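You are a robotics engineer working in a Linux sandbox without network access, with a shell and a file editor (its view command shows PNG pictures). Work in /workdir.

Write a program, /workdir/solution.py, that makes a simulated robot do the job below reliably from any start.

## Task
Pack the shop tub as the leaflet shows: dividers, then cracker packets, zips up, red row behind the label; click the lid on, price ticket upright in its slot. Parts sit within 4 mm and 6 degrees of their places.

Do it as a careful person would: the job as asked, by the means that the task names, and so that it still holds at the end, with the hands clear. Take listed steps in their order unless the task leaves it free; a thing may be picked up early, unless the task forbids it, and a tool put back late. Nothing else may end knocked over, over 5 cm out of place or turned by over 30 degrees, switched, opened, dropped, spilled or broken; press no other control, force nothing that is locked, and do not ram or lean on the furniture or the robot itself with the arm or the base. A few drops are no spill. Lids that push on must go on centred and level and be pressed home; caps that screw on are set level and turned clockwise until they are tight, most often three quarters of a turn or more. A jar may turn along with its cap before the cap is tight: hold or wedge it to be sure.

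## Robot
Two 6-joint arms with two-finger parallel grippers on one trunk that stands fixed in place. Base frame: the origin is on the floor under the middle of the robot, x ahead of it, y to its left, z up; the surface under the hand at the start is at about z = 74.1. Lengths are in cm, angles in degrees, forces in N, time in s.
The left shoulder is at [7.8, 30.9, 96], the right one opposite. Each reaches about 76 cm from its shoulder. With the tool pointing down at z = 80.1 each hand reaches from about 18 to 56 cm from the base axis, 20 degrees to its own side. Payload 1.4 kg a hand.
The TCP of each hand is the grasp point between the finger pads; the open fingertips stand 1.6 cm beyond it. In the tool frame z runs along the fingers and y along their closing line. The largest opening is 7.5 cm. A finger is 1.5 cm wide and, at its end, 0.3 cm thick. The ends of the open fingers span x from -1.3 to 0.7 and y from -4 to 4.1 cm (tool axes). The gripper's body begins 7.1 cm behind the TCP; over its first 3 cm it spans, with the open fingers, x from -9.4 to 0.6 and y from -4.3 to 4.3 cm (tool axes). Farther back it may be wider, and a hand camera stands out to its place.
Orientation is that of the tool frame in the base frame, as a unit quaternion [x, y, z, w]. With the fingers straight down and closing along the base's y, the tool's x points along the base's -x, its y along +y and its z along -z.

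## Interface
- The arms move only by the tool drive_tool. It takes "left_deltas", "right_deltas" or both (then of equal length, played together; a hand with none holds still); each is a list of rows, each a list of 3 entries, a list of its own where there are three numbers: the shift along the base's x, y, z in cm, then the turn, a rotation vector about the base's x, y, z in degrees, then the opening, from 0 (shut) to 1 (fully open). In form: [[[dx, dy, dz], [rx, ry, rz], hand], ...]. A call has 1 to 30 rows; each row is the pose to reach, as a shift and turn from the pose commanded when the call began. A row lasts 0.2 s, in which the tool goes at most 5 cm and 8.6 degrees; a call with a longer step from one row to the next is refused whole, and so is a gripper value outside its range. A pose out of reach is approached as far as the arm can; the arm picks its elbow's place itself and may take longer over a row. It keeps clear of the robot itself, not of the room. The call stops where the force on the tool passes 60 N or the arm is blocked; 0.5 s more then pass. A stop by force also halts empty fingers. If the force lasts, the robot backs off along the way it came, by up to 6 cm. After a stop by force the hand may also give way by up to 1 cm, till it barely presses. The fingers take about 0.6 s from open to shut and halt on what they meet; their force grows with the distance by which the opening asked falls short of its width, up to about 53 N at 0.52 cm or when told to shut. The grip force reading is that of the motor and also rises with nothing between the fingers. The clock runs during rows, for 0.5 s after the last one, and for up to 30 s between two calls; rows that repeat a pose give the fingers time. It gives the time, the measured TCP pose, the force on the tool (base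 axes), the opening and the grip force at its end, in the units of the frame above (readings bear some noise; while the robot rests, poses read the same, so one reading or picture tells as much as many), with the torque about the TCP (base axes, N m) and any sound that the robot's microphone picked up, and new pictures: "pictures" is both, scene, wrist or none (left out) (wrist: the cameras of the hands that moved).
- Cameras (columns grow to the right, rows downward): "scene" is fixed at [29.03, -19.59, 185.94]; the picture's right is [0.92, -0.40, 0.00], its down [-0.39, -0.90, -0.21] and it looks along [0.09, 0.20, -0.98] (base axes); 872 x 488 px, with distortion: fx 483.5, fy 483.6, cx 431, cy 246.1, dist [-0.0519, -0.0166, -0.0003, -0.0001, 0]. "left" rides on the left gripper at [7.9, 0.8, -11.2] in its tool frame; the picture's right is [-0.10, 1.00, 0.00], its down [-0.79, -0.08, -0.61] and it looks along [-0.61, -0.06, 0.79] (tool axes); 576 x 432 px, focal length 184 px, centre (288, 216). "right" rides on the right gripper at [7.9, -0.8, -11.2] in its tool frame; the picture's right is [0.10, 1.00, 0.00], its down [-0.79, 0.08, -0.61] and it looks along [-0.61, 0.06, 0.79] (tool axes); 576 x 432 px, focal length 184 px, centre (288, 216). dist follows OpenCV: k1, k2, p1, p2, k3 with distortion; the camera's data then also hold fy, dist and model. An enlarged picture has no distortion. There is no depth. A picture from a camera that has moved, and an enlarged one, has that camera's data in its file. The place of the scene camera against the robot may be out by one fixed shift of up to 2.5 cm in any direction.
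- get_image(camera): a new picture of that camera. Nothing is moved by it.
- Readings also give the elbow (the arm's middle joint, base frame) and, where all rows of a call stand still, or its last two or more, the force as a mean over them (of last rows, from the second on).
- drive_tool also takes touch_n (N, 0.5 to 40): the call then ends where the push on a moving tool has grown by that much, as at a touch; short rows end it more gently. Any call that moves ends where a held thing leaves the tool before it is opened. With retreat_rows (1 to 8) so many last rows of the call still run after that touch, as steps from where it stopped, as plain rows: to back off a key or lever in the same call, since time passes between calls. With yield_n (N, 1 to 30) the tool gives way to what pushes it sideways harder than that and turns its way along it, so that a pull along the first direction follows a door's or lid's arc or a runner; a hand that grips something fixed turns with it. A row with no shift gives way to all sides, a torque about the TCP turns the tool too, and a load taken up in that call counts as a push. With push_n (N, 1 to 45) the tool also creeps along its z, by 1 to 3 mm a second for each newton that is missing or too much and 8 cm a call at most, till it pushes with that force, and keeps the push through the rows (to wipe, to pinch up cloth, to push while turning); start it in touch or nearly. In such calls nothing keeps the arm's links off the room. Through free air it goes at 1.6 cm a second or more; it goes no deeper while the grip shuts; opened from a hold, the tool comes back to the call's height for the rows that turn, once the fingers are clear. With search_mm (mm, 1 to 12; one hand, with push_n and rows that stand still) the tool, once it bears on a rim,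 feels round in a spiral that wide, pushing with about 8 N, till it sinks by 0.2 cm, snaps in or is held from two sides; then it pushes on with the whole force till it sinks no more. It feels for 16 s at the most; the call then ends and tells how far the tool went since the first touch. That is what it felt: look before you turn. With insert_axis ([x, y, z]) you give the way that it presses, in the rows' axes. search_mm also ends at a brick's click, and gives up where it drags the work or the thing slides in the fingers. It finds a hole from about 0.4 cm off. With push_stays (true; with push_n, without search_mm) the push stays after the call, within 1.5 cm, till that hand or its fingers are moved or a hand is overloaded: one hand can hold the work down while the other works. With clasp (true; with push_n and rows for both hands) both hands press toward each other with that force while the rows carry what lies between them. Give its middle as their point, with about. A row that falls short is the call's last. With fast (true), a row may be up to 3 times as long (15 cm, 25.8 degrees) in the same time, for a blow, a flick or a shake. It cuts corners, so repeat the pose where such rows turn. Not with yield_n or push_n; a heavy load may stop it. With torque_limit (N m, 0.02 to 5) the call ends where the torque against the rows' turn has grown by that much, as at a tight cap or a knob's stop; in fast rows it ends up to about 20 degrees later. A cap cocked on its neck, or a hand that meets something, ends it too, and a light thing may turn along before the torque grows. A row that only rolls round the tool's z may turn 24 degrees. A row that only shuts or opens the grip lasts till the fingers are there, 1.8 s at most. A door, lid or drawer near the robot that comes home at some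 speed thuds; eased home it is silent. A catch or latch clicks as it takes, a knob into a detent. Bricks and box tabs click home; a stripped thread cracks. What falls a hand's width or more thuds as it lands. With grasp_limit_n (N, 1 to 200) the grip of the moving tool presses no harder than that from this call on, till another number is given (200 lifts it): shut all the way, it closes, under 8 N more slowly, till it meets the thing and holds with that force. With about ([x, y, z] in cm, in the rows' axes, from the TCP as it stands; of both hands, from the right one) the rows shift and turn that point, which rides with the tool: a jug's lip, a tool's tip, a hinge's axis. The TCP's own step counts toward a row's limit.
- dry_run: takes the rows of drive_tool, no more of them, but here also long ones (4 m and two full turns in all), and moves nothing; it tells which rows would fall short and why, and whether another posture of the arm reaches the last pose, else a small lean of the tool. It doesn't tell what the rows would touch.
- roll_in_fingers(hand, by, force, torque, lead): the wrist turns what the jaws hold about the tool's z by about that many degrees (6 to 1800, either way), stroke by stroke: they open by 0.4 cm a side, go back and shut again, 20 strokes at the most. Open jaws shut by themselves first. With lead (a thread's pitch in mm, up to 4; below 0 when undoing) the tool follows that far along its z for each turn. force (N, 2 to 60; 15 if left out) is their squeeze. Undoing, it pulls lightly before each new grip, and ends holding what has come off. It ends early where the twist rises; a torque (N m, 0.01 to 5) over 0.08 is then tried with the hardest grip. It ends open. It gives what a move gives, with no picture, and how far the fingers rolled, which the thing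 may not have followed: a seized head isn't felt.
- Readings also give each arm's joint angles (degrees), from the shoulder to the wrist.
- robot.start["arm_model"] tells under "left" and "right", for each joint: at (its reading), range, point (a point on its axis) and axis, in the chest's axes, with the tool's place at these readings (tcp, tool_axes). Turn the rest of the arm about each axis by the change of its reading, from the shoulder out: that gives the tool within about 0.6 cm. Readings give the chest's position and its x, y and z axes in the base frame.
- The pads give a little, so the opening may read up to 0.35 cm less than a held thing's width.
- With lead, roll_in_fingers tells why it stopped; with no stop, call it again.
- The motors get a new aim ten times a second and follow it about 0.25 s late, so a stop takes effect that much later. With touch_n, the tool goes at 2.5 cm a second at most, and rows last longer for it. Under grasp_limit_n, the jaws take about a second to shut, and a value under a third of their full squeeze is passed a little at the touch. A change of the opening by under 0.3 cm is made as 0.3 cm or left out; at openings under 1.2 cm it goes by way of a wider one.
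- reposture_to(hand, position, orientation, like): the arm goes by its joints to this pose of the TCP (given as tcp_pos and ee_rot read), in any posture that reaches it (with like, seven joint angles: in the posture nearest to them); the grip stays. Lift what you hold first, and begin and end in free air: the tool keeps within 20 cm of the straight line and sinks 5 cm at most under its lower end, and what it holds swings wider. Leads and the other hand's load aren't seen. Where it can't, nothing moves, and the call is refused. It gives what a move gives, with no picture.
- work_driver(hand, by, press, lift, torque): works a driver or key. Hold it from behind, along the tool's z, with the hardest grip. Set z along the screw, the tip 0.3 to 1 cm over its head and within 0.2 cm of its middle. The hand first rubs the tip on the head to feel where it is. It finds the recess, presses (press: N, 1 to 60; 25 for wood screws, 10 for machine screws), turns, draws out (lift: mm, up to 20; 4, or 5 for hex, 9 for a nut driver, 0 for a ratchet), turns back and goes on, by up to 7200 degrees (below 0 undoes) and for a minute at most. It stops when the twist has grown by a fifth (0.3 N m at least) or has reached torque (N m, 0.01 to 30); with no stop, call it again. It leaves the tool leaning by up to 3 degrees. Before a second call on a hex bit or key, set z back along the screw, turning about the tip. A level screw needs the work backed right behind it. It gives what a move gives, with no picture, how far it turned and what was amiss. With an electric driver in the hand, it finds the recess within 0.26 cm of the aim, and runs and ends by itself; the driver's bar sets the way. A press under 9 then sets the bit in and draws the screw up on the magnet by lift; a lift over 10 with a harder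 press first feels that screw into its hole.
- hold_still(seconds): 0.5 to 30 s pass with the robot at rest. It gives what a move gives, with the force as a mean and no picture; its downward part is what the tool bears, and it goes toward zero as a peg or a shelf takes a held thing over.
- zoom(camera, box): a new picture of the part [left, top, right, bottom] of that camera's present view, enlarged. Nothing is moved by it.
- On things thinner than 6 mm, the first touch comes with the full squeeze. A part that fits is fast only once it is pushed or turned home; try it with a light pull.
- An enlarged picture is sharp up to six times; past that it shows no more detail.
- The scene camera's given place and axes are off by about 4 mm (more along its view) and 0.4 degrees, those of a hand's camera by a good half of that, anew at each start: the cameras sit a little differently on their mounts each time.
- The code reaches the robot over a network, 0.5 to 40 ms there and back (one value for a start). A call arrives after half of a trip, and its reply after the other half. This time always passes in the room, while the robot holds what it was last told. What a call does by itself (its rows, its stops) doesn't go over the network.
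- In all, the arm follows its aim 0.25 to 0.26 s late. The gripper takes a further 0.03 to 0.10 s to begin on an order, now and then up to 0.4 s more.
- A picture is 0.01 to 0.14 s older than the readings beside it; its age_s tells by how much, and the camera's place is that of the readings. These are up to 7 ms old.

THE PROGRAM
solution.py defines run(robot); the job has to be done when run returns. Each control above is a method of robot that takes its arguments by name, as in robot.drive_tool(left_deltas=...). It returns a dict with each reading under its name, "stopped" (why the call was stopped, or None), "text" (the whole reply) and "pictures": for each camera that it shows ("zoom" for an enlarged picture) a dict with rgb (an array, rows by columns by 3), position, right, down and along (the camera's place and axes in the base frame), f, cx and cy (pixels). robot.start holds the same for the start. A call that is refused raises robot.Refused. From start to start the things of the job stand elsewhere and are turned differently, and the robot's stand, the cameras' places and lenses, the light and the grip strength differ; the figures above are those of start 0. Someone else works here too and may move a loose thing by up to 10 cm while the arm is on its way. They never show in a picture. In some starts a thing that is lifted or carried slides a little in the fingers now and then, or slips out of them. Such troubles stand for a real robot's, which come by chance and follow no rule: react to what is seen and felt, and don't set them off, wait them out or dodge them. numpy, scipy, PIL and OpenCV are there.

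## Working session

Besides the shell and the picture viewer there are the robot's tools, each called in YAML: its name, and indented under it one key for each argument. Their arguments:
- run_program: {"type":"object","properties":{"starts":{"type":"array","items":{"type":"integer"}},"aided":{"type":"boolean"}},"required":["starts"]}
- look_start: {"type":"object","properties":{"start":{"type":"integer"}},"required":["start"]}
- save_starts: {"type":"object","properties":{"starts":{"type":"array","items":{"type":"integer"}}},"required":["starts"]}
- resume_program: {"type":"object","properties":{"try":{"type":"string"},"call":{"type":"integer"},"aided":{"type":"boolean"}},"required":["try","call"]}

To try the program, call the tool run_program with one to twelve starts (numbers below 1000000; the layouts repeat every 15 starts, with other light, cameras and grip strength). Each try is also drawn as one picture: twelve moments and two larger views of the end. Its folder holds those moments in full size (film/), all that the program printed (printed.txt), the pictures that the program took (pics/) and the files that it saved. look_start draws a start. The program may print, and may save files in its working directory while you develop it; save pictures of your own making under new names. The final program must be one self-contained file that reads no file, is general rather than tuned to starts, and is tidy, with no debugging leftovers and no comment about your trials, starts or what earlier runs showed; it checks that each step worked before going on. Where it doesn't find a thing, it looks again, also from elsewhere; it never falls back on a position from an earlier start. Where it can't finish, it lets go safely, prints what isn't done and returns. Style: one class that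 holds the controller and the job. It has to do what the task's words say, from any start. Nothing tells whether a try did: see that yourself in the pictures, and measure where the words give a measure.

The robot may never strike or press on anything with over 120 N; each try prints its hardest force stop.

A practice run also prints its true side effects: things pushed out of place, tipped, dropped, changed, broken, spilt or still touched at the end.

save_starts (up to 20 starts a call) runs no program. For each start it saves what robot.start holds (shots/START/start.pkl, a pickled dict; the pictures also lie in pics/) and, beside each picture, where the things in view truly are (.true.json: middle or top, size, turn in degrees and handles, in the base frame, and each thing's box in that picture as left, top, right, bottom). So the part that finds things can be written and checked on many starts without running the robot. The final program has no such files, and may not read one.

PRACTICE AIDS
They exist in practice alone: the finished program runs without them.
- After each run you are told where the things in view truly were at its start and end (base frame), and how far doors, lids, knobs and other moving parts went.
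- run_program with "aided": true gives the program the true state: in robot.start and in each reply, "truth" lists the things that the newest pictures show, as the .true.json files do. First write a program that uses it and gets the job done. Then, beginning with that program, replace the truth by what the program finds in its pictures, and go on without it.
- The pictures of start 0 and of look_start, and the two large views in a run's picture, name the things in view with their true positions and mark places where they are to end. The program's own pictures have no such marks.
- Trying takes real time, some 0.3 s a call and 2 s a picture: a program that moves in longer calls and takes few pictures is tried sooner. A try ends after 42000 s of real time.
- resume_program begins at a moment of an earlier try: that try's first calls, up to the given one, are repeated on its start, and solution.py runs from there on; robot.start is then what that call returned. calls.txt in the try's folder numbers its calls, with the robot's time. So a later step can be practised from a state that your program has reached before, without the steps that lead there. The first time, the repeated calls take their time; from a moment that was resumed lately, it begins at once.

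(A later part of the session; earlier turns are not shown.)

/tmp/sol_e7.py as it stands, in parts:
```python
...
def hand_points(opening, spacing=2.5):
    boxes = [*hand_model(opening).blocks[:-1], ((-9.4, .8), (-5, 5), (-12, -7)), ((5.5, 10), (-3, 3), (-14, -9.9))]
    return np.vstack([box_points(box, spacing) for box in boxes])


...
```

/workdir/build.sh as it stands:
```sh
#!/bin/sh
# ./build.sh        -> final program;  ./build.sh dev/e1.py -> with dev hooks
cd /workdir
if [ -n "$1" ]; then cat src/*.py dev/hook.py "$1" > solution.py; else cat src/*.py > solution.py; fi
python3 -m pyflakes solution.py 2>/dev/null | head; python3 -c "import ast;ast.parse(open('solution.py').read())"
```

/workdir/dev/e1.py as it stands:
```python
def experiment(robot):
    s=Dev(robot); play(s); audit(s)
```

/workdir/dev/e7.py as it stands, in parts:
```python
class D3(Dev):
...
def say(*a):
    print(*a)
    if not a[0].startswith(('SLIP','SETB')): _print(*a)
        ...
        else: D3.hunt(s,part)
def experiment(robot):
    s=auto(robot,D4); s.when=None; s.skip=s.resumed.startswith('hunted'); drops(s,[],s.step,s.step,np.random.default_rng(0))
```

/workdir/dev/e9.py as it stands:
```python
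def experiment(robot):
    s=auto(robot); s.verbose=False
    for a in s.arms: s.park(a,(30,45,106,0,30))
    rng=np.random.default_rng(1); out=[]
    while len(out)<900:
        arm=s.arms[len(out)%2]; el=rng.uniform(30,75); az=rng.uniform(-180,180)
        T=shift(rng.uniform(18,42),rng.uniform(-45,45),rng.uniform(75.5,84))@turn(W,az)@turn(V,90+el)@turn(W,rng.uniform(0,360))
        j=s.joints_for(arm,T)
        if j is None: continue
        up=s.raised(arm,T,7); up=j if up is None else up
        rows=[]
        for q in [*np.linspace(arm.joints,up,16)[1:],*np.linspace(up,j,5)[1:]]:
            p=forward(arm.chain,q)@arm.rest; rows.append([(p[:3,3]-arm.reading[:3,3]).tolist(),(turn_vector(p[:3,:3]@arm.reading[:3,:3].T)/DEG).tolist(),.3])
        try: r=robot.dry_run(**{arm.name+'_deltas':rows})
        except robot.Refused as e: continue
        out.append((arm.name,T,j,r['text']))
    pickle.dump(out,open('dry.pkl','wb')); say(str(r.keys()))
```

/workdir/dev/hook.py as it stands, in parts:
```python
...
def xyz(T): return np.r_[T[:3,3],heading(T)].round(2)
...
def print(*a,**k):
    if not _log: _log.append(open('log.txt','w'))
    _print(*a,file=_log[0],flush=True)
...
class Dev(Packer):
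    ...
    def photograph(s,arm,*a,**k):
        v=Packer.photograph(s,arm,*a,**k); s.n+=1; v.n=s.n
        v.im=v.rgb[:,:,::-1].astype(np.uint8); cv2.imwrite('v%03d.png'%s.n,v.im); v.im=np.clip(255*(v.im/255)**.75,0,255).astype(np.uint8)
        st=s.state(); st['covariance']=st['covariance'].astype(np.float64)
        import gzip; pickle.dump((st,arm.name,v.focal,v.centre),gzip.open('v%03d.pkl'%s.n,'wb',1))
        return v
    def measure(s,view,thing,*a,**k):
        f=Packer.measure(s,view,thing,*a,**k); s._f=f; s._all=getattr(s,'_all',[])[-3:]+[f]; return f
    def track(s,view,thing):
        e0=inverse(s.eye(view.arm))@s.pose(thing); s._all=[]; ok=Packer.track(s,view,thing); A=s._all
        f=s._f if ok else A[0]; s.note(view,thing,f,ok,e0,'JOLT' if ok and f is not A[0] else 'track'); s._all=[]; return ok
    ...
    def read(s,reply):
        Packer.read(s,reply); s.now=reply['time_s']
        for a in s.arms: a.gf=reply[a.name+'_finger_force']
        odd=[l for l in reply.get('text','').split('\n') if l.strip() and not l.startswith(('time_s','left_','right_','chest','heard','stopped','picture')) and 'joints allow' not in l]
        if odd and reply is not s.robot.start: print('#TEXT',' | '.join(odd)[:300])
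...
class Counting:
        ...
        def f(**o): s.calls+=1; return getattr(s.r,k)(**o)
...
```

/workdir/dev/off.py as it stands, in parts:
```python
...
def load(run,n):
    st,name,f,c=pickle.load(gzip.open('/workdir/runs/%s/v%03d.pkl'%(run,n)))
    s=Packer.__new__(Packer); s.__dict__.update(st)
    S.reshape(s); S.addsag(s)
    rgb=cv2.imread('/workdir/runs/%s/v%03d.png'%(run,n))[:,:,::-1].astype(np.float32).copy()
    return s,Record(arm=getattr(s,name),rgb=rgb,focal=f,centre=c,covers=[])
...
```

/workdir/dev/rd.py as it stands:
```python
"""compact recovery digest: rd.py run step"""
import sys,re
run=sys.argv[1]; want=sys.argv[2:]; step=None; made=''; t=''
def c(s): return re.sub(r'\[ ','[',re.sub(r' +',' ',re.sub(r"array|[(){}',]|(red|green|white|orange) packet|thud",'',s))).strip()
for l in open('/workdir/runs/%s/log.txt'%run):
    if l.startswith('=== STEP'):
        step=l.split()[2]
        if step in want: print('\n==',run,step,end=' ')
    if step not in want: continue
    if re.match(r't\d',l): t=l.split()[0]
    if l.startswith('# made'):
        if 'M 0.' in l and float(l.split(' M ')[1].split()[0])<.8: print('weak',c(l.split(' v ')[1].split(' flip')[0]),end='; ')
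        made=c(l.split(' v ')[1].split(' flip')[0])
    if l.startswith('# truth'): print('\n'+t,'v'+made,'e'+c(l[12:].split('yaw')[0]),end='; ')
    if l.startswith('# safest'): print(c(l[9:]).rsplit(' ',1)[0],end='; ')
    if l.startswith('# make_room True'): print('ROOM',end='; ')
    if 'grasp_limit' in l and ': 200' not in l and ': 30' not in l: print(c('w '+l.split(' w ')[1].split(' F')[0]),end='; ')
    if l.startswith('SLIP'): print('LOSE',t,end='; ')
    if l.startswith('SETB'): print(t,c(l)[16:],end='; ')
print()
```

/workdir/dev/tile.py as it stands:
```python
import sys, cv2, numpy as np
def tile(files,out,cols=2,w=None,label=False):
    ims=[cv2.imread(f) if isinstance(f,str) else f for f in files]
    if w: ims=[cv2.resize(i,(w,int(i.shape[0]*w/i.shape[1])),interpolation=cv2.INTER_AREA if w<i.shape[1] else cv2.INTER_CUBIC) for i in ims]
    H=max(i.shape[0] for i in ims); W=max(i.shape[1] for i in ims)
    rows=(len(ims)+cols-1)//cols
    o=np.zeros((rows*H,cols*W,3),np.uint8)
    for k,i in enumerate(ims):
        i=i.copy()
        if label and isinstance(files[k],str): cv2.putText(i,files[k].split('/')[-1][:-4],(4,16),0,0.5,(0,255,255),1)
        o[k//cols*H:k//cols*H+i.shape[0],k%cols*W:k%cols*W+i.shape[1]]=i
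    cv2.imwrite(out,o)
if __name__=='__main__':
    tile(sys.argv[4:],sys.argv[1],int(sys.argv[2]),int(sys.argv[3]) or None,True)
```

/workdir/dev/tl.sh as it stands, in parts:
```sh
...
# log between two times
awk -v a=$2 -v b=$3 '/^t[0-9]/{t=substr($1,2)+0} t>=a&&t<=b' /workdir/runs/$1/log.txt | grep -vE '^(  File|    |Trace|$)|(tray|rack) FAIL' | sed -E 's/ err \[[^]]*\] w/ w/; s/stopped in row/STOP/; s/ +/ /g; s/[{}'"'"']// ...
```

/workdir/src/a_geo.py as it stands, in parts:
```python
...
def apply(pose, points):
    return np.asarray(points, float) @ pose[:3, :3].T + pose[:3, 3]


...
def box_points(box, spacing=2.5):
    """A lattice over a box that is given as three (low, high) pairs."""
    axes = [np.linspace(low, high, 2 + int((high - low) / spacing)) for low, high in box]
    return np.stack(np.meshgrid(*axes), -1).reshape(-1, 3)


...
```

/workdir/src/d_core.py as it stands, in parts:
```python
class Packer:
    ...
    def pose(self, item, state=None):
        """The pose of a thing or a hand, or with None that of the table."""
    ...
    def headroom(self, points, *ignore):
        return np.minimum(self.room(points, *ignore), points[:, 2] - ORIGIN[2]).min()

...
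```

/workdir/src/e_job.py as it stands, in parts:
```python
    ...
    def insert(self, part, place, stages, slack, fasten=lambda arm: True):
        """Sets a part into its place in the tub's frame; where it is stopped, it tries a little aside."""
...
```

```bash
cd /workdir; python3 dev/rd.py 141_start192 13 | cut -c1-230; python3 dev/rd.py 141_start191 21 | cut -c1-230;  python3 dev/rd.py 141_start188 13 21 | cut -c1-230; python3 dev/rd.py 141_start194 10 14 16 | cut -c1-230; grep "audit.*packet" runs/141_start194/log.txt | cut -c9-; python3 dev/rd.py 141_start189 10 21| cut -c1-230
```

```text
== 141_start192 13 w 0.09 g 30.3; LOSE t1127.5; 
t1261.7 v237 [34.6 -17.3 75.1] yaw -81 tilt 90 M 1.66 e[-0.2 -0.1 -0.1]; risk 0.2 left cost 1.30 op 2.0 [0. 1.1 8.8] z [0.72 -0.14 -0.68]; w 0.42 g 2.0; LOSE t1286.4; 
t1420.4 v256 [33.7 -17.4 75. ] yaw -81 tilt 90 M 1.72 e[-0.1 -0. -0.1]; risk 0.2 left cost 1.30 op 2.0 [0. 1.1 8.8] z [0.71 -0.15 -0.68]; 
t1575.7 v275 [33.7 -17.4 75. ] yaw -81 tilt 91 M 1.72 e[-0.1 -0. -0.1]; risk 0.2 left cost 2.00 op 2.0 [0. 1.1 8.8] z [0.72 -0.14 -0.68]; 
t1728.9 v294 [33.7 -17.3 75. ] yaw -80 tilt 90 M 1.70 e[-0.1 0. -0.1]; risk 0.0 right cost 2.45 op 6.4 [-0. 0.9 4. ] z [0.25 0.04 -0.97]; w 5.1 g 3.2; LOSE t1764.6; 
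t1898.4 v313 [32. 17.9 75.3] yaw -60 tilt 89 M 1.54 e[0.1 0.2 -0.1]; risk 0.2 left cost 1.30 op 2.0 [0. -1.1 8.8] z [-0.46 -0.56 -0.68]; w 0.0 g 31.7; w 0.0 g 32.4; LOSE t1956.7; 
t2099.4 v343 [31.4 17.3 75.2] yaw -58 tilt 89 M 1.57 e[0.1 0.2 -0. ]; risk 0.2 left cost 1.30 op 2.0 [0. -1.1 8.8] z [-0.44 -0.58 -0.68]; w 0.0 g 31.8; w 0.0 g 31.7; LOSE t2140.4; 
t2282.8 v369 [30.6 16.6 75.1] yaw -56 tilt 90 M 1.51 e[-0.3 0. -0.1]; risk 0.0 left cost 2.20 op 6.4 [0. 0.9 3.6] z [0. 0. -1.]; w 5.13 g 2.3; LOSE t2314.7; t2314.7 TimeoutError; 

== 141_start191 21 LOSE t1394.7; weak 327 [34. 0. 87.7] yaw -89 tilt 9 M 0.77; weak 335 [34.1 -0.3 88.7] yaw -89 tilt 18 M 0.53; weak 341 [34. 0.1 87.9] yaw -89 tilt 9 M 0.75; weak 349 [34. -0.1 88.9] yaw -89 tilt 18 M 0.50; weak 
t2497.5 v473 [70.6 -17. 76.7] yaw 56 tilt 60 M 0.22 e[-128.6 -0.1 -10. ]; t2497.5 Setbackthe ticket has fallen and was not found; t2497.5 TimeoutError; 

== 141_start188 13 w 0.08 g 24.6; LOSE t706.8; 
t842.9 v189 [40.5 -18.2 76.6] yaw -1 tilt 90 M 1.73 e[-0.2 -0.1 -0. ]; risk 0.0 right cost 2.00 op 2.8 [-2.4 0. 2.3] z [0. -0. -1.]; w 1.99 g 5.7; LOSE t884.4; 
t1015.4 v208 [42.1 23. 75. ] yaw 58 tilt 90 M 1.75 e[0.5 -0. 0. ]; risk 0.0 left cost 2.20 op 6.4 [0. 0.9 3.6] z [0. 0. -1.]; w 5.43 g 1.5; LOSE t1047.9; 
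t1170.6 v227 [48. 18.6 75.1] yaw 180 tilt 90 M 1.95 e[0.3 0.1 0. ]; risk 0.5 left cost 1.07 op 2.0 [0. 1. 9.] z [0.42 -0.75 -0.52]; w 0.08 g 24.3; w 0.08 g 24.9; 
== 141_start188 21 LOSE t1769.6; weak 356 [41.8 31.4 78.6] yaw -125 tilt 4 M 0.72; weak 364 [41.8 31.3 78.6] yaw -124 tilt 3 M 0.78; weak 372 [41.9 31.2 77.5] yaw -124 tilt 174 M 0.66; weak 380 [42.1 31.3 78.2] yaw -123 tilt 4 M 0
t2322.5 v416 [41.7 31.3 77.4] yaw -124 tilt 179 M 0.82 e[0.4 0.5 0.5]; risk 0.0 left cost 1.00 op 1.9 [-0. 0. 0.3] z [-0.02 -0. -1. ]; 

== 141_start194 10 w 0.09 g 13.9; LOSE t431.2; 
t561.1 v142 [40.4 -16. 78.3] yaw 86 tilt 1 M 1.79 e[-0. -0. -0.1]; risk 0.0 right cost 0.00 op 2.0 [0. 0. 9.5] z [-0. 0.24 -0.97]; w 0.07 g 55.8; w 0.07 g 56.5; 
== 141_start194 14 w 0.05 g 56.0; LOSE t711.4; 
t845.8 v201 [53.1 -35.4 78.8] yaw -101 tilt 2 M 1.83 e[-0.2 -0. -0.1]; risk 0.0 right cost 0.00 op 2.0 [0. 0. 9.5] z [-0.08 -0.25 -0.97]; w 0.07 g 26.1; w 0.07 g 26.4; 
== 141_start194 16 w 0.05 g 55.5; LOSE t941.1; 
t1074.3 v244 [48.4 -34.4 78.7] yaw 80 tilt 3 M 1.78 e[-0.2 0. -0.2]; risk 0.0 right cost 0.00 op 2.0 [0. 0. 9.5] z [0.01 0.26 -0.96]; w 0.05 g 43.7; w 0.05 g 44.2; 
green cracker packet [-0.27  0.39  0.17] yaw 1.0 tilt 10.0
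white cracker packet [-0.1   0.26  0.17] yaw 0.0 tilt 0.0
red cracker packet [-0.21  0.25  0.17] yaw 1.0 tilt 8.0
red cracker packet [-0.21 -0.3   0.17] yaw 0.0 tilt 0.0
red cracker packet [-0.06  0.41  0.17] yaw 0.0 tilt 9.0
orange cracker packet [-0.15 -0.34  0.17] yaw 2.0 tilt 0.0
green cracker packet [-0.22 -0.2   0.17] yaw 0.0 tilt 0.0
white cracker packet [ 0.04 -0.21  0.17] yaw 0.0 tilt 0.0
orange cracker packet [-0.21  0.35  0.17] yaw 1.0 tilt 11.0

== 141_start189 10 w 0.09 g 16.9; LOSE t476.3; 
t608.4 v136 [30.6 -17.3 75.1] yaw 63 tilt 90 M 1.65 e[-0.2 0. -0. ]; risk 0.0 right cost 2.20 op 6.4 [0. -0.9 3.6] z [0. 0. -1.]; w 5.45 g 5.5; LOSE t643.0; 
t766.4 v155 [47.6 -18.7 74.9] yaw 150 tilt 90 M 1.66 e[-0.2 -0.2 -0. ]; risk 0.0 right cost 2.45 op 6.4 [0. -0.9 4. ] z [0.13 0.22 -0.97]; w 5.49 g 4.3; LOSE t800.7; 
t927.8 v174 [48. -17.8 75. ] yaw -0 tilt 89 M 1.74 e[-0.2 -0. -0. ]; risk 0.0 right cost 2.45 op 6.4 [-0. -0.9 3.1] z [0. 0.26 -0.97]; w 0.0 g 0.0; 
t1067.9 v193 [54.1 -17.5 74.9] yaw 2 tilt 89 M 1.73 e[-0.3 -0. -0. ]; risk 0.0 right cost 2.20 op 6.4 [0. -0.9 3.6] z [0. 0. -1.]; w 5.47 g 4.6; LOSE t1105.0; 
t1230.8 v212 [32. -19. 75.2] yaw -179 tilt 91 M 1.32 e[-0.5 0.1 -0. ]; risk 0.2 right cost 1.30 op 2.0 [0. -1.1 8.8] z [0.25 0.69 -0.68]; w 0.0 g 46.0; w 0.0 g 45.8; LOSE t1266.5; 
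t1399.8 v238 [32.2 -18.1 75.1] yaw -178 tilt 91 M 1.64 e[-0.2 -0.1 -0. ]; risk 0.2 right cost 1.30 op 2.0 [0. -1.1 8.8] z [0.24 0.69 -0.68]; w 0.0 g 32.8; w 0.0 g 33.1; LOSE t1438.0; 
t1569.0 v266 [31.9 -15.6 75. ] yaw 177 tilt 91 M 1.63 e[-0.2 -0.1 -0.1]; risk 0.2 right cost 1.30 op 2.0 [0. -1.1 8.8] z [0.29 0.67 -0.68]; w 0.1 g 29.7; w 0.1 g 30.1; 
== 141_start189 21 LOSE t2538.8; weak 460 [39.1 19.9 77.4] yaw -125 tilt 7 M 0.67; 
t2775.4 v476 [38.9 20. 77. ] yaw -126 tilt 4 M 0.91 e[0.4 -0.1 0. ]; risk 0.0 left cost 0.00 op 1.7 [0. 0. 4.5] z [-0.21 -0.17 -0.96]; LOSE t2791.5; weak 487 [38.8 20.2 76.9] yaw -127 tilt 176 M 0.66; weak 495 [38.7 20.2 77.3] yaw
t3013.6 v509 [38.6 20. 77.1] yaw -127 tilt 5 M 0.83 e[0.1 -0.2 0.2]; risk 0.0 left cost 0.00 op 1.7 [0. 0. 4.5] z [-0.1 -0.26 -0.96]; 
```

```bash
cd /workdir && awk '/=== STEP 20/,/=== STEP 21/' runs/141_start194/log.txt | grep -E "^t[0-9]|SAVED|SLIP|made out|drop|truth|JOLT tub|safest" | sed -E 's/ err \[[^]]*\] w/ w/; s/ +/ /g; s/stopped in row/STOP/' | cut -c1-125 | awk '!/w 7.[45]/' | tail -52; grep -E "SAVED (s19|s2)" runs/141_start194/log.txt
```

```text
# drop (1, 0.32)
t1201.8 r [ 28.04 -25.06 106.16] w 1.05 g 0.0 F [ 0.6 -0.6 -0.1] 
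t1214.6 l [66.37 21.63 82.42] w 0.0 g 43.0 F [-2.8 0.3 -0.7] 
t1217.1 l [65.99 21.82 78.75] w 0.0 g 43.1 F [-2. 0.3 0.5] {'grasp_limit_n': 200} 
t1219.2 l [66.28 21.78 76.97] w 0.0 g 43.1 F [-0.7 -0.1 0. ] {'push_n': 3} 
t1220.9 l [64.04 22.01 76.6 ] w 0.0 g 42.6 F [ 1.2 -0.1 3.4] {'push_n': 3} 
t1221.9 l [62.79 22.4 76.88] w 0.0 g 42.6 F [2.3 0.1 0.3] 
t1223.6 l [62.63 22.46 83.54] w 0.0 g 43.1 F [-0.1 -0.2 -0.3] 
t1225.9 l [61.33 21.99 82.28] w 2.99 g 0.1 F [ 2.7 0.1 -0.7] 
t1227.0 l [61.25 21.95 79.63] w 2.99 g 0.2 F [-0.7 0.2 0.5] 
t1228.5 l [61.53 21.78 76.94] w 2.99 g 0.1 F [1.7 0.2 1.4] {'touch_n': 12} 
t1229.6 l [61.28 21.83 77.33] w 1.48 g 55.8 F [1.2 1. 8.4] {'grasp_limit_n': 200} 
t1231.2 l [61.27 21.74 83.47] w 1.46 g 56.2 F [ 0.5 0.4 -1.5] 
SLIP at step 20 lid t 1233.6 [ 52.4 8.19 87.54 -97.43]
SAVED slip710 t 1233.6 call 710
t1236.6 r [ 27.97 -46.97 105.95] w 1.05 g 0.1 F [ 0. 0.5 -0.3] 
 v288 l JOLT tub ok sc 1.00 n 60 sur 0.2 d [ 0.13 -0.1 -0.01 0. -0.01 -0.23] f 368
# made out lid v 291 [58.2 14.3 76.1] yaw -101 tilt 8 M 1.29 flip 1.29 next 0.00 53s
# made out lid v 299 [58. 14.2 76.1] yaw -101 tilt 7 M 1.15 flip 1.15 next 0.00 55s
t1357.3 l [ 27.92 47. 106.21] w 1.24 g 0.2 F [1.4 0.6 1.2] 
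SAVED hunted754 t 1357.3 call 754
# safest risk 0.0 ('left', 'cost 0.80 op 2.6', array([0., 0., 3.]), 'z', array([ 0.17, -0.3 , -0.94])) 1s
t1362.7 l [57.48 15.49 88.53] w 2.64 g 0.0 F [-0.6 0.6 0. ] 
t1366.8 l [57.56 15.26 81.39] w 2.64 g 0.1 F [ 0.8 -0.7 -0.1] {'touch_n': 10} 
t1368.4 l [57.95 14.79 79.58] w 2.64 g 0.0 F [-1.7 0.8 0.3] {'touch_n': 10} 
t1370.0 l [58.23 14.04 77.89] w 2.64 g 0.0 F [-0.6 0. 1.4] {'touch_n': 8} 
t1371.1 l [58.31 13.97 78.15] w 1.62 g 56.2 F [-0.4 -0.1 9.3] {'grasp_limit_n': 200} 
t1372.0 l [58.31 13.97 78.15] w 1.62 g 56.1 F [-0.4 0. 9.8] {'grasp_limit_n': 200} 
t1374.2 l [58.1 13.95 88.66] w 1.45 g 56.2 F [-2.7 1.4 -0.5] 
t1380.1 l [ 28.04 24.95 105.97] w 1.45 g 56.1 F [ 0.2 -0.2 0.3] 
t1383.0 r [ 27.98 -25.08 106.1 ] w 1.05 g 0.0 F [ 0.6 -0.1 0. ] 
t1388.1 l [37.34 -1.9 89.36] w 1.43 g 56.2 F [ 0.6 -0.8 0.6] 
t1389.8 l [37.31 -1.58 88.76] w 1.43 g 56.0 F [ 0.9 -1.3 -1.2] {'touch_n': 8} 
t1391.7 l [37.24 -1.76 87.52] w 1.43 g 55.5 F [-0.3 -0.5 0.2] {'touch_n': 8} 
t1393.6 l [37.3 -1.71 86.38] w 1.43 g 55.7 F [-1.7 1.1 -1.5] {'touch_n': 8} 
t1396.5 l [37.33 -1.75 85.97] w 1.43 g 56.5 F [ 0.3 0.8 14. ] {'push_n': 15} snap
t1397.2 l [37.33 -1.83 86.07] w 1.43 g 56.0 F [-3.1 1.7 3.6] snap
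t1398.0 l [37.34 -1.82 86.11] w 1.43 g 56.3 F [-1.5 0.4 4.8] snap
t1398.7 l [37.35 -1.79 86.16] w 1.43 g 55.9 F [-2. 1.3 -0.3] snap
t1399.6 l [37.36 -1.79 86.15] w 2.64 g 0.1 F [0.3 1.2 0.4] snap
t1401.3 l [37.48 -1.75 93.94] w 2.64 g 0.1 F [ 0.2 0. -0.5] snap
SAVED s20 t 1401.3 call 791
SAVED s19 t 1195.5 call 689
SAVED s20 t 1401.3 call 791
SAVED s21 t 1620.9 call 905
SAVED s22 t 1620.9 call 905
SAVED s23 t 1620.9 call 905
SAVED s24 t 1625.7 call 906
```

```bash
cd /workdir && awk '/=== STEP 21/,/=== STEP 22/' runs/141_start194/log.txt | grep -E "^t[0-9]|SAVED|SLIP|made out|drop|truth|JOLT tub|tub FAIL|safest|TEXT" | sed -E 's/ err \[[^]]*\] w/ w/; s/ +/ /g; s/stopped in row/STOP/;s/snap//;s/thud//g' | cut -c1-125 | awk '!/w 7.[45]/' | tail -75
```

```text
# drop (1, 0.27)
t1405.1 l [40.14 23.03 84.23] w 2.12 g 0.0 F [ 0.4 -0.1 0.1] 
t1406.8 l [40.28 23.09 81.76] w 2.12 g 0.1 F [-0.2 1.2 0.2] 
t1408.4 l [40.12 23.09 79.14] w 2.12 g 0.0 F [ 0.3 -0.4 0.7] {'touch_n': 12} 
t1409.5 l [40.11 23.19 79.1 ] w 0.09 g 55.8 F [0.9 0.3 0.5] {'grasp_limit_n': 200} 
t1411.0 l [40.08 23.19 86.1 ] w 0.09 g 55.1 F [-0.4 -0.6 -0.9] 
SLIP at step 21 ticket t 1413.2 [ 41.76 12.87 88.73 -84.56]
SAVED slip798 t 1413.2 call 798
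t1416.2 r [ 28.08 -46.96 105.94] w 1.05 g 0.1 F [-1.3 0.3 -1.1] 
 v317 l JOLT tub ok sc 0.98 n 65 sur 1.1 d [ 0.31 -0.09 -0.08 -0.02 0.07 -0.65] f 349
# made out ticket v 318 [42.9 10. 77.2] yaw -179 tilt 90 M 1.10 flip 1.10 next 0.00 57s
# made out ticket v 326 [43. 9.9 76.7] yaw 15 tilt 90 M 0.91 flip 0.91 next 0.00 42s
t1528.1 l [ 28.23 46.98 106.09] w 1.21 g 0.0 F [0.5 0.2 0. ] 
SAVED hunted843 t 1528.1 call 843
# truth err [ 0.2 0.3 -0.1] yaw -170.0 tilt 90 
# safest risk 0.0 ('left', 'cost 1.33 op 1.9', array([2.6, 0. , 1.3]), 'z', array([ 0.07, -0.5 , -0.87])) 10s
t1540.3 l [42.55 13.12 89.81] w 1.9 g 0.1 F [-0.9 0.1 -0.3] 
t1544.2 l [42.58 13.06 82.84] w 1.9 g 0.1 F [-0.5 0.1 0.3] {'touch_n': 10} 
t1546.4 l [42.63 12.01 81.05] w 1.9 g 0.1 F [-0.1 0.2 0.1] {'touch_n': 10} 
t1548.2 l [42.91 10.97 79.25] w 1.9 g 0.0 F [ 0. -0.2 0.6] {'touch_n': 8} 
t1549.3 l [42.93 10.97 79.2 ] w 0.09 g 56.5 F [0. 0. 0.7] {'grasp_limit_n': 200} 
t1551.4 l [42.99 11.05 89.94] w 0.09 g 55.8 F [ 0. -0.2 0.4] 
t1559.7 l [ 28.04 25.11 106.07] w 0.09 g 56.5 F [-0.7 -0.4 0.9] 
t1564.9 r [ 28.01 -24.94 105.93] w 1.05 g 0.1 F [ 0.1 -0.1 0.5] 
t1571.4 l [44.07 2.11 98.79] w 0.09 g 56.0 F [-1. 0. 0.5] 
t1578.2 r [39.17 -8.65 98.36] w 2.06 g 0.0 F [0.5 0.7 0.7] 
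t1580.7 r [30.94 -4.92 94.34] w 2.06 g 0.0 F [ 0.2 -0.5 -0.2] 
t1583.6 r [35.63 -5.95 96.49] w 2.06 g 0.0 F [-0.4 -0.5 0. ] 
t1586.5 r [40.92 -5.91 98.07] w 2.06 g 0.0 F [-0.8 -0.1 0.3] 
t1588.8 r [41.97 -3.84 98.22] w 2.06 g 0.0 F [-0.2 -0.8 -0.4] 
t1591.5 r [42.99 -1.71 97.59] w 2.06 g 0.0 F [-1.8 -0.9 0. ] 
t1592.6 r [43.05 -1.75 97.67] w 0.09 g 55.9 F [-0.5 -0.1 0.5] {'grasp_limit_n': 200} 
t1593.7 l [44.07 2.11 98.77] w 1.5 g 0.0 F [ 0.7 -0.3 0.1] 
t1595.6 l [ 44.65 7.88 102.59] w 1.5 g 0.1 F [-2. 0. -0.4] 
t1601.3 l [ 27.78 25.05 106. ] w 1.19 g 0.2 F [-1.1 0.3 0.4] 
t1609.4 r [37.33 -2.15 92.05] w 0.09 g 56.0 F [-0.1 0.1 0. ] 
 v335 l JOLT tub ok sc 0.99 n 107 sur 14.5 d [-1.14 -0.22 0.1 0.4 0.22 -6.17] f 884
t1610.8 r [37.05 -1.34 91.79] w 0.09 g 56.0 F [1. 1.1 0.1] {'touch_n': 8} 
t1612.0 r [37.03 -1.81 91.32] w 0.09 g 55.8 F [ 1.1 1.8 -0.7] {'touch_n': 8} 
t1613.8 r [36.93 -1.85 91.27] w 0.09 g 56.2 F [0.9 0.3 0.9] {'touch_n': 8} 
t1615.8 r [37.01 -2.2 90.42] w 0.09 g 56.6 F [-0.4 0.7 -0.2] {'touch_n': 8} 
t1617.0 r [37.08 -1.56 89.73] w 0.09 g 55.5 F [-1.6 -1.4 -0.3] {'touch_n': 8} 
t1618.0 r [36.99 -1.47 89.48] w 0.09 g 56.0 F [-0.6 -0.9 2.2] {'touch_n': 8} 
t1619.1 r [36.98 -1.55 89.37] w 1.19 g 0.1 F [0.3 0.7 0.1] 
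t1620.9 r [37.15 -1.47 97.53] w 1.19 g 0.1 F [-1.1 -1.1 -0.5] 
 v347 r JOLT tub ok sc 1.00 n 106 sur 0.5 d [ 0. -0. -0.07 -0.05 0.03 0.18] f 390
SAVED s21 t 1620.9 call 905
```

```bash
cd /workdir && cat dev/off.py | head -30; cat > /tmp/a.py <<'E'
import sys; sys.path.insert(0,'dev')
from off import *
Wr=box_points(((-11, 2), (-5, 5), (-26, -12)), 1.5)
for n in range(329,336):
    s,v=load('141_start194',n)[:2]
    print(n,[(a.name,s.pose(a)[:3,3].round(0),round(s.headroom(apply(s.pose(a),hand_points(2))),1),round(s.headroom(apply(s.pose(a),Wr)),1)) for a in s.arms])
E
python3 /tmp/a.py | sed 's/np.float64//g;s/array//g'
```

```text
"""offline helpers: import solution (dev build) and load saved views"""
import sys,gzip,pickle,numpy as np,cv2,os
sys.path.insert(0,'/workdir'); sys.path.insert(0,'/workdir/dev')
import types
S=types.ModuleType('S')
import glob
src=''.join(open(f).read() for f in sorted(glob.glob('/workdir/src/*.py')))+open('/workdir/dev/hook.py').read()
exec(compile(src,'solution','exec'),S.__dict__)
S.print=print
globals().update({k:v for k,v in S.__dict__.items() if not k.startswith('__') and k!='print'})
from tile import tile
def load(run,n):
    st,name,f,c=pickle.load(gzip.open('/workdir/runs/%s/v%03d.pkl'%(run,n)))
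    s=Packer.__new__(Packer); s.__dict__.update(st)
    S.reshape(s); S.addsag(s)
    rgb=cv2.imread('/workdir/runs/%s/v%03d.png'%(run,n))[:,:,::-1].astype(np.float32).copy()
    return s,Record(arm=getattr(s,name),rgb=rgb,focal=f,centre=c,covers=[])
def canvas(v,g=.75): return np.clip(255*(v.rgb[:,:,::-1]/255)**g,0,255).astype(np.uint8).copy()
def state(run,name):
    s=Packer.__new__(Packer); s.__dict__.update(pickle.load(open('/workdir/runs/%s/%s.pkl'%(run,name),'rb'))); S.reshape(s); S.addsag(s); return s
329 [('left', ([43., 12., 81.]), (0.8), (8.3)), ('right', ([ 28., -47., 106.]), (26.6), (29.4))]
330 [('left', ([44.,  2., 99.]), (7.9), (10.7)), ('right', ([ 28., -25., 106.]), (18.2), (27.6))]
331 [('left', ([44.,  2., 99.]), (7.9), (10.7)), ('right', ([31., -5., 94.]), (4.1), (7.1))]
332 [('left', ([44.,  2., 99.]), (8.0), (10.8)), ('right', ([36., -6., 96.]), (4.1), (7.8))]
333 [('left', ([44.,  2., 99.]), (8.0), (10.8)), ('right', ([41., -6., 98.]), (4.7), (9.4))]
334 [('left', ([44.,  2., 99.]), (8.0), (10.8)), ('right', ([42., -4., 98.]), (3.0), (9.5))]
335 [('left', ([ 28.,  25., 106.]), (18.2), (27.5)), ('right', ([37., -2., 92.]), (4.3), (17.2))]
```

```bash
cd /workdir && cat > /tmp/a.py <<'E'
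import sys; sys.path.insert(0,'dev')
from off import *
for n in range(326,337):
    s,v=load('141_start194',n)[:2]
    p=s.pose(s.tub); f=s.measure(v,s.tub); ok=s.track(v,s.tub)
    print(n,v.arm.name,ok,round(f.score,2),round(f.agreed),xyz(p),xyz(s.pose(s.tub)),s.right.joints.round(0),s.left.joints.round(0))
E
python3 /tmp/a.py | sed 's/np.float64//g;s/array//g'; awk '$2>1545 && $2<1612' runs/141_start194/calls.txt | tr '\n' ';' | sed 's/ s drive_tool//g'
```

```text
326 left True 0.97 33 [ 37.29  -2.13  73.88 -90.8 ] [ 37.29  -2.13  73.88 -90.81] [-39. -14. 102.  61.  81. -16.] [ 42.  16. 102.  50.  95. -63.]
327 left True 1.0 18 [ 37.29  -2.13  73.88 -90.81] [ 37.29  -2.12  73.88 -90.81] [-39. -14. 102.  61.  81. -16.] [  8.  22. 110.  38.  61. 109.]
328 left True 1.0 16 [ 37.3   -2.12  73.88 -90.81] [ 37.3   -2.11  73.87 -90.8 ] [-39. -14. 102.  61.  81. -16.] [  8.  30. 115.  24.  61. 109.]
329 left True 0.89 6 [ 37.3   -2.11  73.87 -90.8 ] [ 37.3   -2.11  73.87 -90.8 ] [-39. -14. 102.  61.  81. -16.] [ 10.  34. 115.  20.  61. 110.]
330 left True 0.09 6 [ 37.3   -2.09  73.88 -90.78] [ 37.1   -1.58  73.87 -97.08] [  5. -33. 117.  56.  71. -22.] [16. 36. 81. 47. 35. 76.]
331 right False 0 0 [ 37.3   -2.09  73.88 -90.78] [ 37.3   -2.09  73.88 -90.78] [ 37.  -6. 168. -67.  64. -28.] [16. 36. 81. 47. 35. 76.]
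332 right False 0 0 [ 37.3   -2.09  73.88 -90.77] [ 37.3   -2.09  73.88 -90.77] [ 28.  -4. 159. -62.  56. -28.] [16. 36. 81. 47. 35. 76.]
333 right False 0 0 [ 37.3   -2.09  73.88 -90.77] [ 37.3   -2.09  73.88 -90.77] [ 23.   2. 147. -55.  51. -29.] [16. 36. 81. 47. 35. 76.]
334 right False 0 0 [ 37.3   -2.09  73.88 -90.77] [ 37.3   -2.09  73.88 -90.77] [ 26.   6. 143. -55.  54. -29.] [16. 36. 81. 47. 35. 76.]
335 left True 0.13 15 [ 37.3   -2.09  73.88 -90.77] [ 36.86  -1.11  73.88 -96.9 ] [ 42.  31.  78.  58.  79. -46.] [  4. -33. 119.  56.  70. -24.]
336 left True 1.0 105 [ 36.9   -1.11  73.88 -96.86] [ 36.88  -1.1   73.89 -96.86] [ 43.  31.  78.  56.  80. -40.] [  4. -33. 119.  56.  70. -24.]
856 1546.4;857 1546.4 s zoom;858 1548.2;859 1549.3;860 1551.4;861 1555.6;862 1559.7;863 1564.9;864 1569.0;865 1571.4;866 1571.4 s zoom;867 1575.6;868 1578.2;869 1580.7;870 1580.7 s zoom;871 1583.6;872 1583.6 s zoom;873 1586.5;874 1586.5 s zoom;875 1588.8;876 1588.8 s zoom;877 1591.5;878 1592.6;879 1593.7;880 1595.6;881 1599.8;882 1601.3;883 1605.7;884 1609.4;885 1609.4 s zoom;886 1610.8;887 1610.9 s zoom;888 1611.0 s zoom;
```

```bash
cd /workdir && python3 - <<'E'
s=open('dev/e7.py').read()
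s=s.replace("def experiment(robot):",'''    last=None
    def drive(s,arm,path,*a,**k):
        r=None
        for i in range(0,len(path),6):
            r=D3.drive(s,arm,path[i:i+6],*a,**k)
            t=[(t['centre'],t['yaw']) for t in s.robot.get_image(camera='scene')['truth'] if t['name']=='shop tub']
            if t and t!=s.last:
                say(s.now,arm.name,xyz(s.pose(arm)),arm.joints,t); s.photograph(arm)
                if s.last: raise TimeoutError
                s.last=t
            if r: break
        return r
def experiment(robot):''')
open('dev/e9.py','w').write(s)
E
./build.sh dev/e9.py
```

```text
(no output)
```

resume_program:
  try: "141_start194"
  call: 843
  aided: true

```text
start 194: the program ran to its end; ended at 1535 s after 5 calls; force stops 0; side effects: none; picture: runs/142_start194/film.png
truly, at the start (base frame, cm): shop tub middle [56.4, -9.2, 78.4], turned -86.0 degrees; red cracker packet middle [49.9, -40.4, 78.4], turned -99.0 degrees; red cracker packet middle [60.3, -35.2, 78.4], turned -99.0 degrees; red cracker packet middle [44.1, -46.3, 78.4], turned -99.0 degrees; orange cracker packet middle [46.3, -33.0, 78.4], turned -99.0 degrees; orange cracker packet middle [58.2, -48.6, 78.4], turned -99.0 degrees; orange cracker packet middle [54.6, -41.2, 78.4], turned -99.0 degrees; green cracker packet middle [55.6, -34.5, 78.4], turned -99.0 degrees; green cracker packet middle [45.2, -39.7, 78.4], turned -99.0 degrees; green cracker packet middle [53.5, -47.8, 78.4], turned -99.0 degrees; white cracker packet middle [59.3, -41.9, 78.4], turned -99.0 degrees; white cracker packet middle [51.0, -33.8, 78.4], turned -99.0 degrees; white cracker packet middle [48.8, -47.1, 78.4], turned -99.0 degrees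; short divider middle [43.4, 23.3, 76.9], turned -79.0 degrees; short divider middle [45.8, 23.7, 76.9], turned -79.0 degrees; long divider middle [48.3, 24.2, 76.9], turned -79.0 degrees
truly, at the end (base frame, cm): shop tub middle [38.5, -1.7, 78.4], turned -90.0 degrees; red cracker packet middle [34.2, 4.3, 78.3], turned -90.0 degrees; orange cracker packet middle [36.9, -7.7, 78.3], turned -90.0 degrees; orange cracker packet middle [36.9, -1.7, 78.3], turned -90.0 degrees; green cracker packet middle [40.0, -1.7, 78.3], turned 89.0 degrees; green cracker packet middle [39.9, -7.8, 78.3], turned -91.0 degrees; white cracker packet middle [42.7, 4.3, 78.3], turned 89.0 degrees; white cracker packet middle [42.8, -7.9, 78.3], turned -90.0 degrees; short divider middle [38.5, -4.8, 76.7], turned 0.0 degrees; short divider middle [38.5, 1.3, 76.7], turned 0.0 degrees; long divider middle [41.4, -1.7, 76.7], turned -90.0 degrees; long divider middle [38.5, -1.7, 76.7], turned -91.0 degrees; long divider middle [35.6, -1.8, 76.7], turned -90.0 degrees; price ticket middle [43.9, 9.9, 76.5], turned -170.0 degrees; shop tub lid middle [38.5, -1.7, 84.0], turned -90.0 degrees; filler leg middle [36.0, -61.3, 81.1], turned -102.0 degrees
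resume (np.float64(0.0), '141_start194', 'hunted843')
ow,arm.name,xyz(s.pose(arm)),arm.joints,t); s.photograph(arm)
    ~~~^^^^^^^^^^^^^^^^^^^^^^^^^^^^^^^^^^^^^^^^^^^^^^
  File "solution.py", line 2209, in say
    if not a[0].startswith(('SLIP','SETB')): _print(*a)
           ^^^^^^^^^^^^^^^
AttributeError: 'float' object has no attribute 'startswith'

real 9 s
```

```bash
cd /workdir && sed -i 's/say(s.now,arm.name/say(str(s.now),arm.name/' dev/e9.py && ./build.sh dev/e9.py
```

```text
(no output)
```

resume_program:
  try: "141_start194"
  call: 843
  aided: true

```text
start 194: the program ran to its end; ended at 1554 s after 33 calls; force stops 0; side effects: price ticket is still touched; picture: runs/143_start194/film.png
truly, at the start (base frame, cm): shop tub middle [56.4, -9.2, 78.4], turned -86.0 degrees; red cracker packet middle [49.9, -40.4, 78.4], turned -99.0 degrees; red cracker packet middle [60.3, -35.2, 78.4], turned -99.0 degrees; red cracker packet middle [44.1, -46.3, 78.4], turned -99.0 degrees; orange cracker packet middle [46.3, -33.0, 78.4], turned -99.0 degrees; orange cracker packet middle [58.2, -48.6, 78.4], turned -99.0 degrees; orange cracker packet middle [54.6, -41.2, 78.4], turned -99.0 degrees; green cracker packet middle [55.6, -34.5, 78.4], turned -99.0 degrees; green cracker packet middle [45.2, -39.7, 78.4], turned -99.0 degrees; green cracker packet middle [53.5, -47.8, 78.4], turned -99.0 degrees; white cracker packet middle [59.3, -41.9, 78.4], turned -99.0 degrees; white cracker packet middle [51.0, -33.8, 78.4], turned -99.0 degrees; white cracker packet middle [48.8, -47.1, 78.4], turned -99.0 degrees; short divider middle [43.4, 23.3, 76.9], turned -79.0 degrees; short divider middle [45.8, 23.7, 76.9], turned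 -79.0 degrees; long divider middle [48.3, 24.2, 76.9], turned -79.0 degrees
truly, at the end (base frame, cm): shop tub middle [38.9, -1.4, 78.4], turned -98.0 degrees; green cracker packet middle [39.5, -7.9, 78.3], turned -100.0 degrees; white cracker packet middle [41.9, -8.2, 78.2], turned -99.0 degrees; long divider middle [41.8, -1.8, 76.7], turned -100.0 degrees; price ticket middle [43.6, 10.1, 84.5], turned 136.0 degrees; shop tub lid middle [38.9, -1.4, 84.0], turned -98.0 degrees; divider stand middle [47.1, 24.0, 74.6], turned -79.0 degrees; filler leg middle [36.0, -61.3, 81.1], turned -102.0 degrees; filler leg middle [40.4, -62.3, 81.1], turned -102.0 degrees; filler leg middle [44.8, -63.2, 81.1], turned -102.0 degrees; peg board middle [40.4, -62.3, 75.1], turned -102.0 degrees; bag rack middle [50.8, -40.8, 75.4], turned -100.0 degrees; red thumb nut middle [53.0, -60.6, 74.4], turned 78.0 degrees; red thumb nut middle [51.8, -66.4, 74.4], turned 78.0 degrees; filler deck middle [37.5, -75.7, 75.0], turned -62.0 degrees; tub leaflet middle [80.9, -13.9, 86.4], turned -104.0 degrees
resume (np.float64(0.0), '141_start194', 'hunted843')
1534.4 left [  33.37   41.57  103.28 -142.32] [-29.4  -7.8 103.9  57.3  77.    7.1] [([38.5, -1.7, 78.4], -90.0)]
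1553.9 left [ 42.61  11.35  87.49 -80.71] [ 11.2  25.  110.5  33.1  62.3 112. ] [([38.9, -1.4, 78.4], -98.0)]
21:26s FAIL
AUDIT pac6 0.59 y2 t14; div3 0.19 y2 t0; tic1 12.80 y37 t91; lid1 0.10 y0 t0;
real 42 s
```

```bash
cd /workdir && sed -n 1,160p src/b_shapes.py
```

```text
# ---------------------------------------------------------------- edge models
# A thing's axes: u along its length, v across (the tub's label faces -v), w up from its foot.

# A tint mixes red, green, blue, and the least and the greatest of the three. Some have two mixes, for
# different grounds: the one that shows the stronger edge counts.
TINTS = {'green': [(-1, 1, 0, 0, 0)], 'blue': [(-1, 0, 1, 0, 0)], 'red': [(1, -1, 0, 0, 0)],
         'yellow': [(.7, .5, -1, 0, 0), (.4, .4, -1.5, 0, 0)], 'pale': [(-.2, .2, 1, 0, 0), (0, 0, 0, 1.2, -1.2)],
         'bright': [(.33, .34, .33, 0, 0)], 'pink': [(.7, -1.3, .6, 0, 0)], 'grey': [(0, 0, 0, 1.3, -1)],
         'scarlet': [(.6, -1, 0, 0, 0), (.4, 0, -1, 0, 0)], 'white': [(0, 0, 0, 1.3, -.9), (0, 0, 0, 1.5, -1.5)]}
TINT_MIX = np.array([(mixes[0], mixes[-1]) for mixes in TINTS.values()], np.float32)
POINT, ALONG, FACE, OTHER = (slice(k, k + 3) for k in (0, 3, 6, 9))
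TINT, BAR, WEIGHT, RADIUS, ROUGH = range(12, 17)

TUB = Record(length=9.44, width=5.98, height=9.64, floor=.32, groove=3.02, row=2.91, cell=6.17)
PLATE = Record(long=9.085, short=5.615, height=5.3, half=.1)
PACKET = Record(width=2.7, half=1.01, height=8.48,
                skin=[(2.76, .03, 8.38), (2.63, .03, -.16), (2.08, .41, -.05), (0, .48, -.04), (2.17, .72, 1.15),
                      (2.06, .84, 4.49), (0, .96, 1.37), (0, 1., 5.12), (1.63, .99, 3.4)])
SKIN = ConvexHull([(end * u, side * v, w) for u, v, w in PACKET.skin for end in (-1, 1) for side in (-1, 1)])
TRAY = Record(pitch=6.85, row=4.81, foot=.585, height=3.44)
RACK = Record(pitch=2.5, foot=.585, height=1.73, length=4.13)
TICKET = Record(width=2.92, height=4.83, band=3.87)
LID = Record(length=9.86, width=6.35, height=.9, ridge=3.53, half=.77, top=2.9, seat=9.15, floor=1.7)
NEAR_SITE = on_table(34, 0) @ turn(W, -90)
COLOURS = 'red', 'orange', 'green', 'white'


def edge(start, end, face, tint, other=ZERO, bar=0., weight=1., radius=0., rough=.05, step=.5):
    """Samples of an edge whose tint falls toward face; with other, only where it is an outline."""
    start, end = np.array(start, float), np.array(end, float)
    length = np.linalg.norm(end - start)
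    count = max(1, round(length / step))
    points = start + (end - start) * ((np.arange(count) + .5) / count)[:, None]
    rest = np.r_[(end - start) / length, face, other, list(TINTS).index(tint), bar, weight, radius, rough]
    return np.c_[points, np.tile(rest, (count, 1))]


def model(edges=(), blocks=(), convex=False, panes=()):
    """Edge samples, blocks (u0, u1, v0, v1, w0, w1) that hide what lies behind, and panes that do not."""
    blocks, panes = (np.sort(np.array(boxes, float).reshape(-1, 3, 2), axis=2) for boxes in (blocks, panes))
    return Record(edges=np.vstack([np.zeros((0, 17)), *edges]), blocks=blocks, inner=blocks[:0] if convex else blocks,
                  solids=np.vstack([blocks, panes]))


def placed(shape, pose, panes=()):
    edges = shape.edges.copy()
    edges[:, POINT] = apply(pose, edges[:, POINT])
    for part in (ALONG, FACE, OTHER):
        edges[:, part] = edges[:, part] @ pose[:3, :3].T
    return model([edges], apply(pose, shape.blocks.transpose(0, 2, 1)).transpose(0, 2, 1), not len(shape.inner), panes)


def joined(*shapes):
    return model([shape.edges for shape in shapes], np.vstack([shape.blocks for shape in shapes]))


def plate_model(length, height, tint, tops, bottoms, notches=(), upright=True):
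    """Of an upright plate the top shows as a lit bar; else it is an outline like the other sides."""
    half, edges = PLATE.half, []
    for side in (-1, 1):
        v = side * half
        edges += [edge((a, 0, height), (b, 0, height), side * V, tint, radius=.085) if upright
                  else edge((a, v, height), (b, v, height), W, tint, side * V) for a, b in tops]
        edges += [edge((a, v, 0), (b, v, 0), -W, tint, side * V, weight=.6) for a, b in bottoms]
        for end in (-1, 1):
            edges.append(edge((end * length, v, .5), (end * length, v, height - .5), end * U, tint, side * V, step=.3))
            edges += [edge((u - end * .15, v, low), (u - end * .15, v, high), end * U, tint, side * V, weight=.5)
                      for u, low, high in notches]
    return model(edges, [(-length, length, -half, half, 0, height)])


def long_model(upright=True):
    return plate_model(PLATE.long, PLATE.height, 'yellow', [(-8.7, 8.7)], [(-8.6, -3.6), (-2.4, 2.4), (3.6, 8.6)],
                       [(u, .5, 2.5) for u in (-TUB.groove, TUB.groove)], upright)


def short_model(upright=True):
    return plate_model(PLATE.short, PLATE.height, 'blue', [(-5.3, -3.4), (-2.4, -.5), (.5, 2.4), (3.4, 5.3)],
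                       [(-5.2, 5.2)], [(u, 2.9, 4.8) for u in (-TUB.row, 0, TUB.row)], upright)


def ticket_model(upright=True):
    """Where it lies anyhow, its red band and its price tell which way up it is."""
    width, height, band = TICKET.width, TICKET.height, TICKET.band
    card = plate_model(width, height, 'pale', [(-2.7, 2.7)], [(-2.7, 2.7)])
    edges = [plate_model(width, band, 'white', [], [(-2.7, 2.7)]).edges]
    lines = (2.7, height, W, 'scarlet'), (2.7, band, W, 'white'), (2.1, 3.36, -W, 'bright'), (2.1, 1.7, W, 'bright')
    edges += [edge((-u, v, w), (u, v, w), face, tint, rough=.08)
              for v in (-PLATE.half, PLATE.half) for u, w, face, tint in lines]
    return card if upright else model(edges, card.blocks)


def rack_model():
    edges, blocks = [], []
    for slot in range(-3, 3):
        for side in (-1, 1):
            near, far = (slot * RACK.pitch + side * v for v in (.165, .853))
            blocks.append((-RACK.length, RACK.length, near, far, 0, RACK.height))
            edges += [edge((-3.8, v, RACK.height), (3.8, v, RACK.height), face, 'bright', weight=.3, step=.9)
                      for v, face in ((near, -side * V), (far, side * V))]
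    return model(edges, blocks)


def tray_model():
    length, outer, inner, top, edges, blocks = 10.42, 1.617, 1.139, TRAY.height, [], []
    for row in range(4):
        v = (row - 1.5) * TRAY.row
        for side in (-1, 1):
            edges.append(edge((-length, v + side * outer, top), (length, v + side * outer, top), side * V, 'green',
                              step=.7))
            edges += [edge((u - 2.9, v + side * inner, top), (u + 2.9, v + side * inner, top), -side * V, 'green',
                           step=.7) for u in (-TRAY.pitch, 0, TRAY.pitch)]
            edges += [edge((side * u, v - 1, top), (side * u, v + 1, top), side * face, 'green', step=.3)
                      for u, face in ((3.08, -U), (3.70, U), (9.82, -U), (length, U))]
            blocks += [(-length, length, v + side * inner, v + side * outer, 0, top),
                       (side * 9.82, side * length, v - outer, v + outer, 0, top)]
    return model(edges, blocks, panes=[(-length, length, -8.85, 8.85, 0, top)])


def packet_model():
    """A pillow: wherever its skin turns away from the eye, it shows greyer than what lies behind."""
    width, half, height = PACKET.width, PACKET.half, PACKET.height
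    edges = []
    for face, corners in enumerate(SKIN.simplices):
        for k, other in enumerate(SKIN.neighbors[face]):
            normals, (start, end) = SKIN.equations[[face, other], :3], SKIN.points[np.delete(corners, k)]
            over_hollow = abs(start[1] - end[1]) > .1 and max(start[2], end[2]) > 7
            if face < other and normals[0] @ normals[1] < .999 and not over_hollow:
                edges.append(edge(start, end, normals[0], 'grey', normals[1], rough=.09, step=.35))
    edges += [edge((u, 0, 7.2), (u, 0, 8.3), np.sign(u) * U, 'grey', np.sign(v) * V, rough=.09, step=.3)
              for u, v, _ in SKIN.points[:4]]
    return model(edges, [(-2.2, 2.2, -half, half, 0, 6.4), (-width, width, -.4, .4, 0, height)], True)


def tub_model():
    length, width, edges, walls = 9.33, 5.845, [], []
    for side in (-1, 1):
        for w, weight in ((9.546, 1.), (.15, .5)):
            edges.append(edge((-9, side * width, w), (9, side * width, w), V, 'pale', bar=.2, weight=weight))
            edges.append(edge((side * length, -5.5, w), (side * length, 5.5, w), U, 'pale', bar=.2, weight=weight))
        edges.append(edge((side * 4.18, -6, 1.2), (side * 4.18, -6, 3.5), side * U, 'red', step=.3))
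        edges.append(edge((-3.9, -6, 2.35 + side * 1.45), (3.9, -6, 2.35 + side * 1.45), side * W, 'red'))
        walls += [(-length, length, side * width - .12, side * width + .12, 0, TUB.height),
                  (side * length - .12, side * length + .12, -width, width, 0, TUB.height)]
    floor = -length, length, -width, width, 0, TUB.floor
    return model(edges, [(-4.1, 4.1, -5.97, -5.87, 1., 3.7)], panes=[floor, *walls])


def lid_model():
    radius, edges = .35, []
    length, width = LID.length - radius, LID.width - radius
    for side in (-1, 1):
        for w, face in ((LID.height - radius, W), (radius, -W)):
            edges.append(edge((-9, side * width, w), (9, side * width, w), side * V, 'pink', face, radius=radius))
            edges.append(edge((side * length, -5.6, w), (side * length, 5.6, w), side * U, 'pink', face, radius=radius))
    return model(edges, [(-LID.length, LID.length, -LID.width, LID.width, 0, LID.height),
                         (-LID.ridge, LID.ridge, -LID.half, LID.half, LID.height, LID.top)], True)
```

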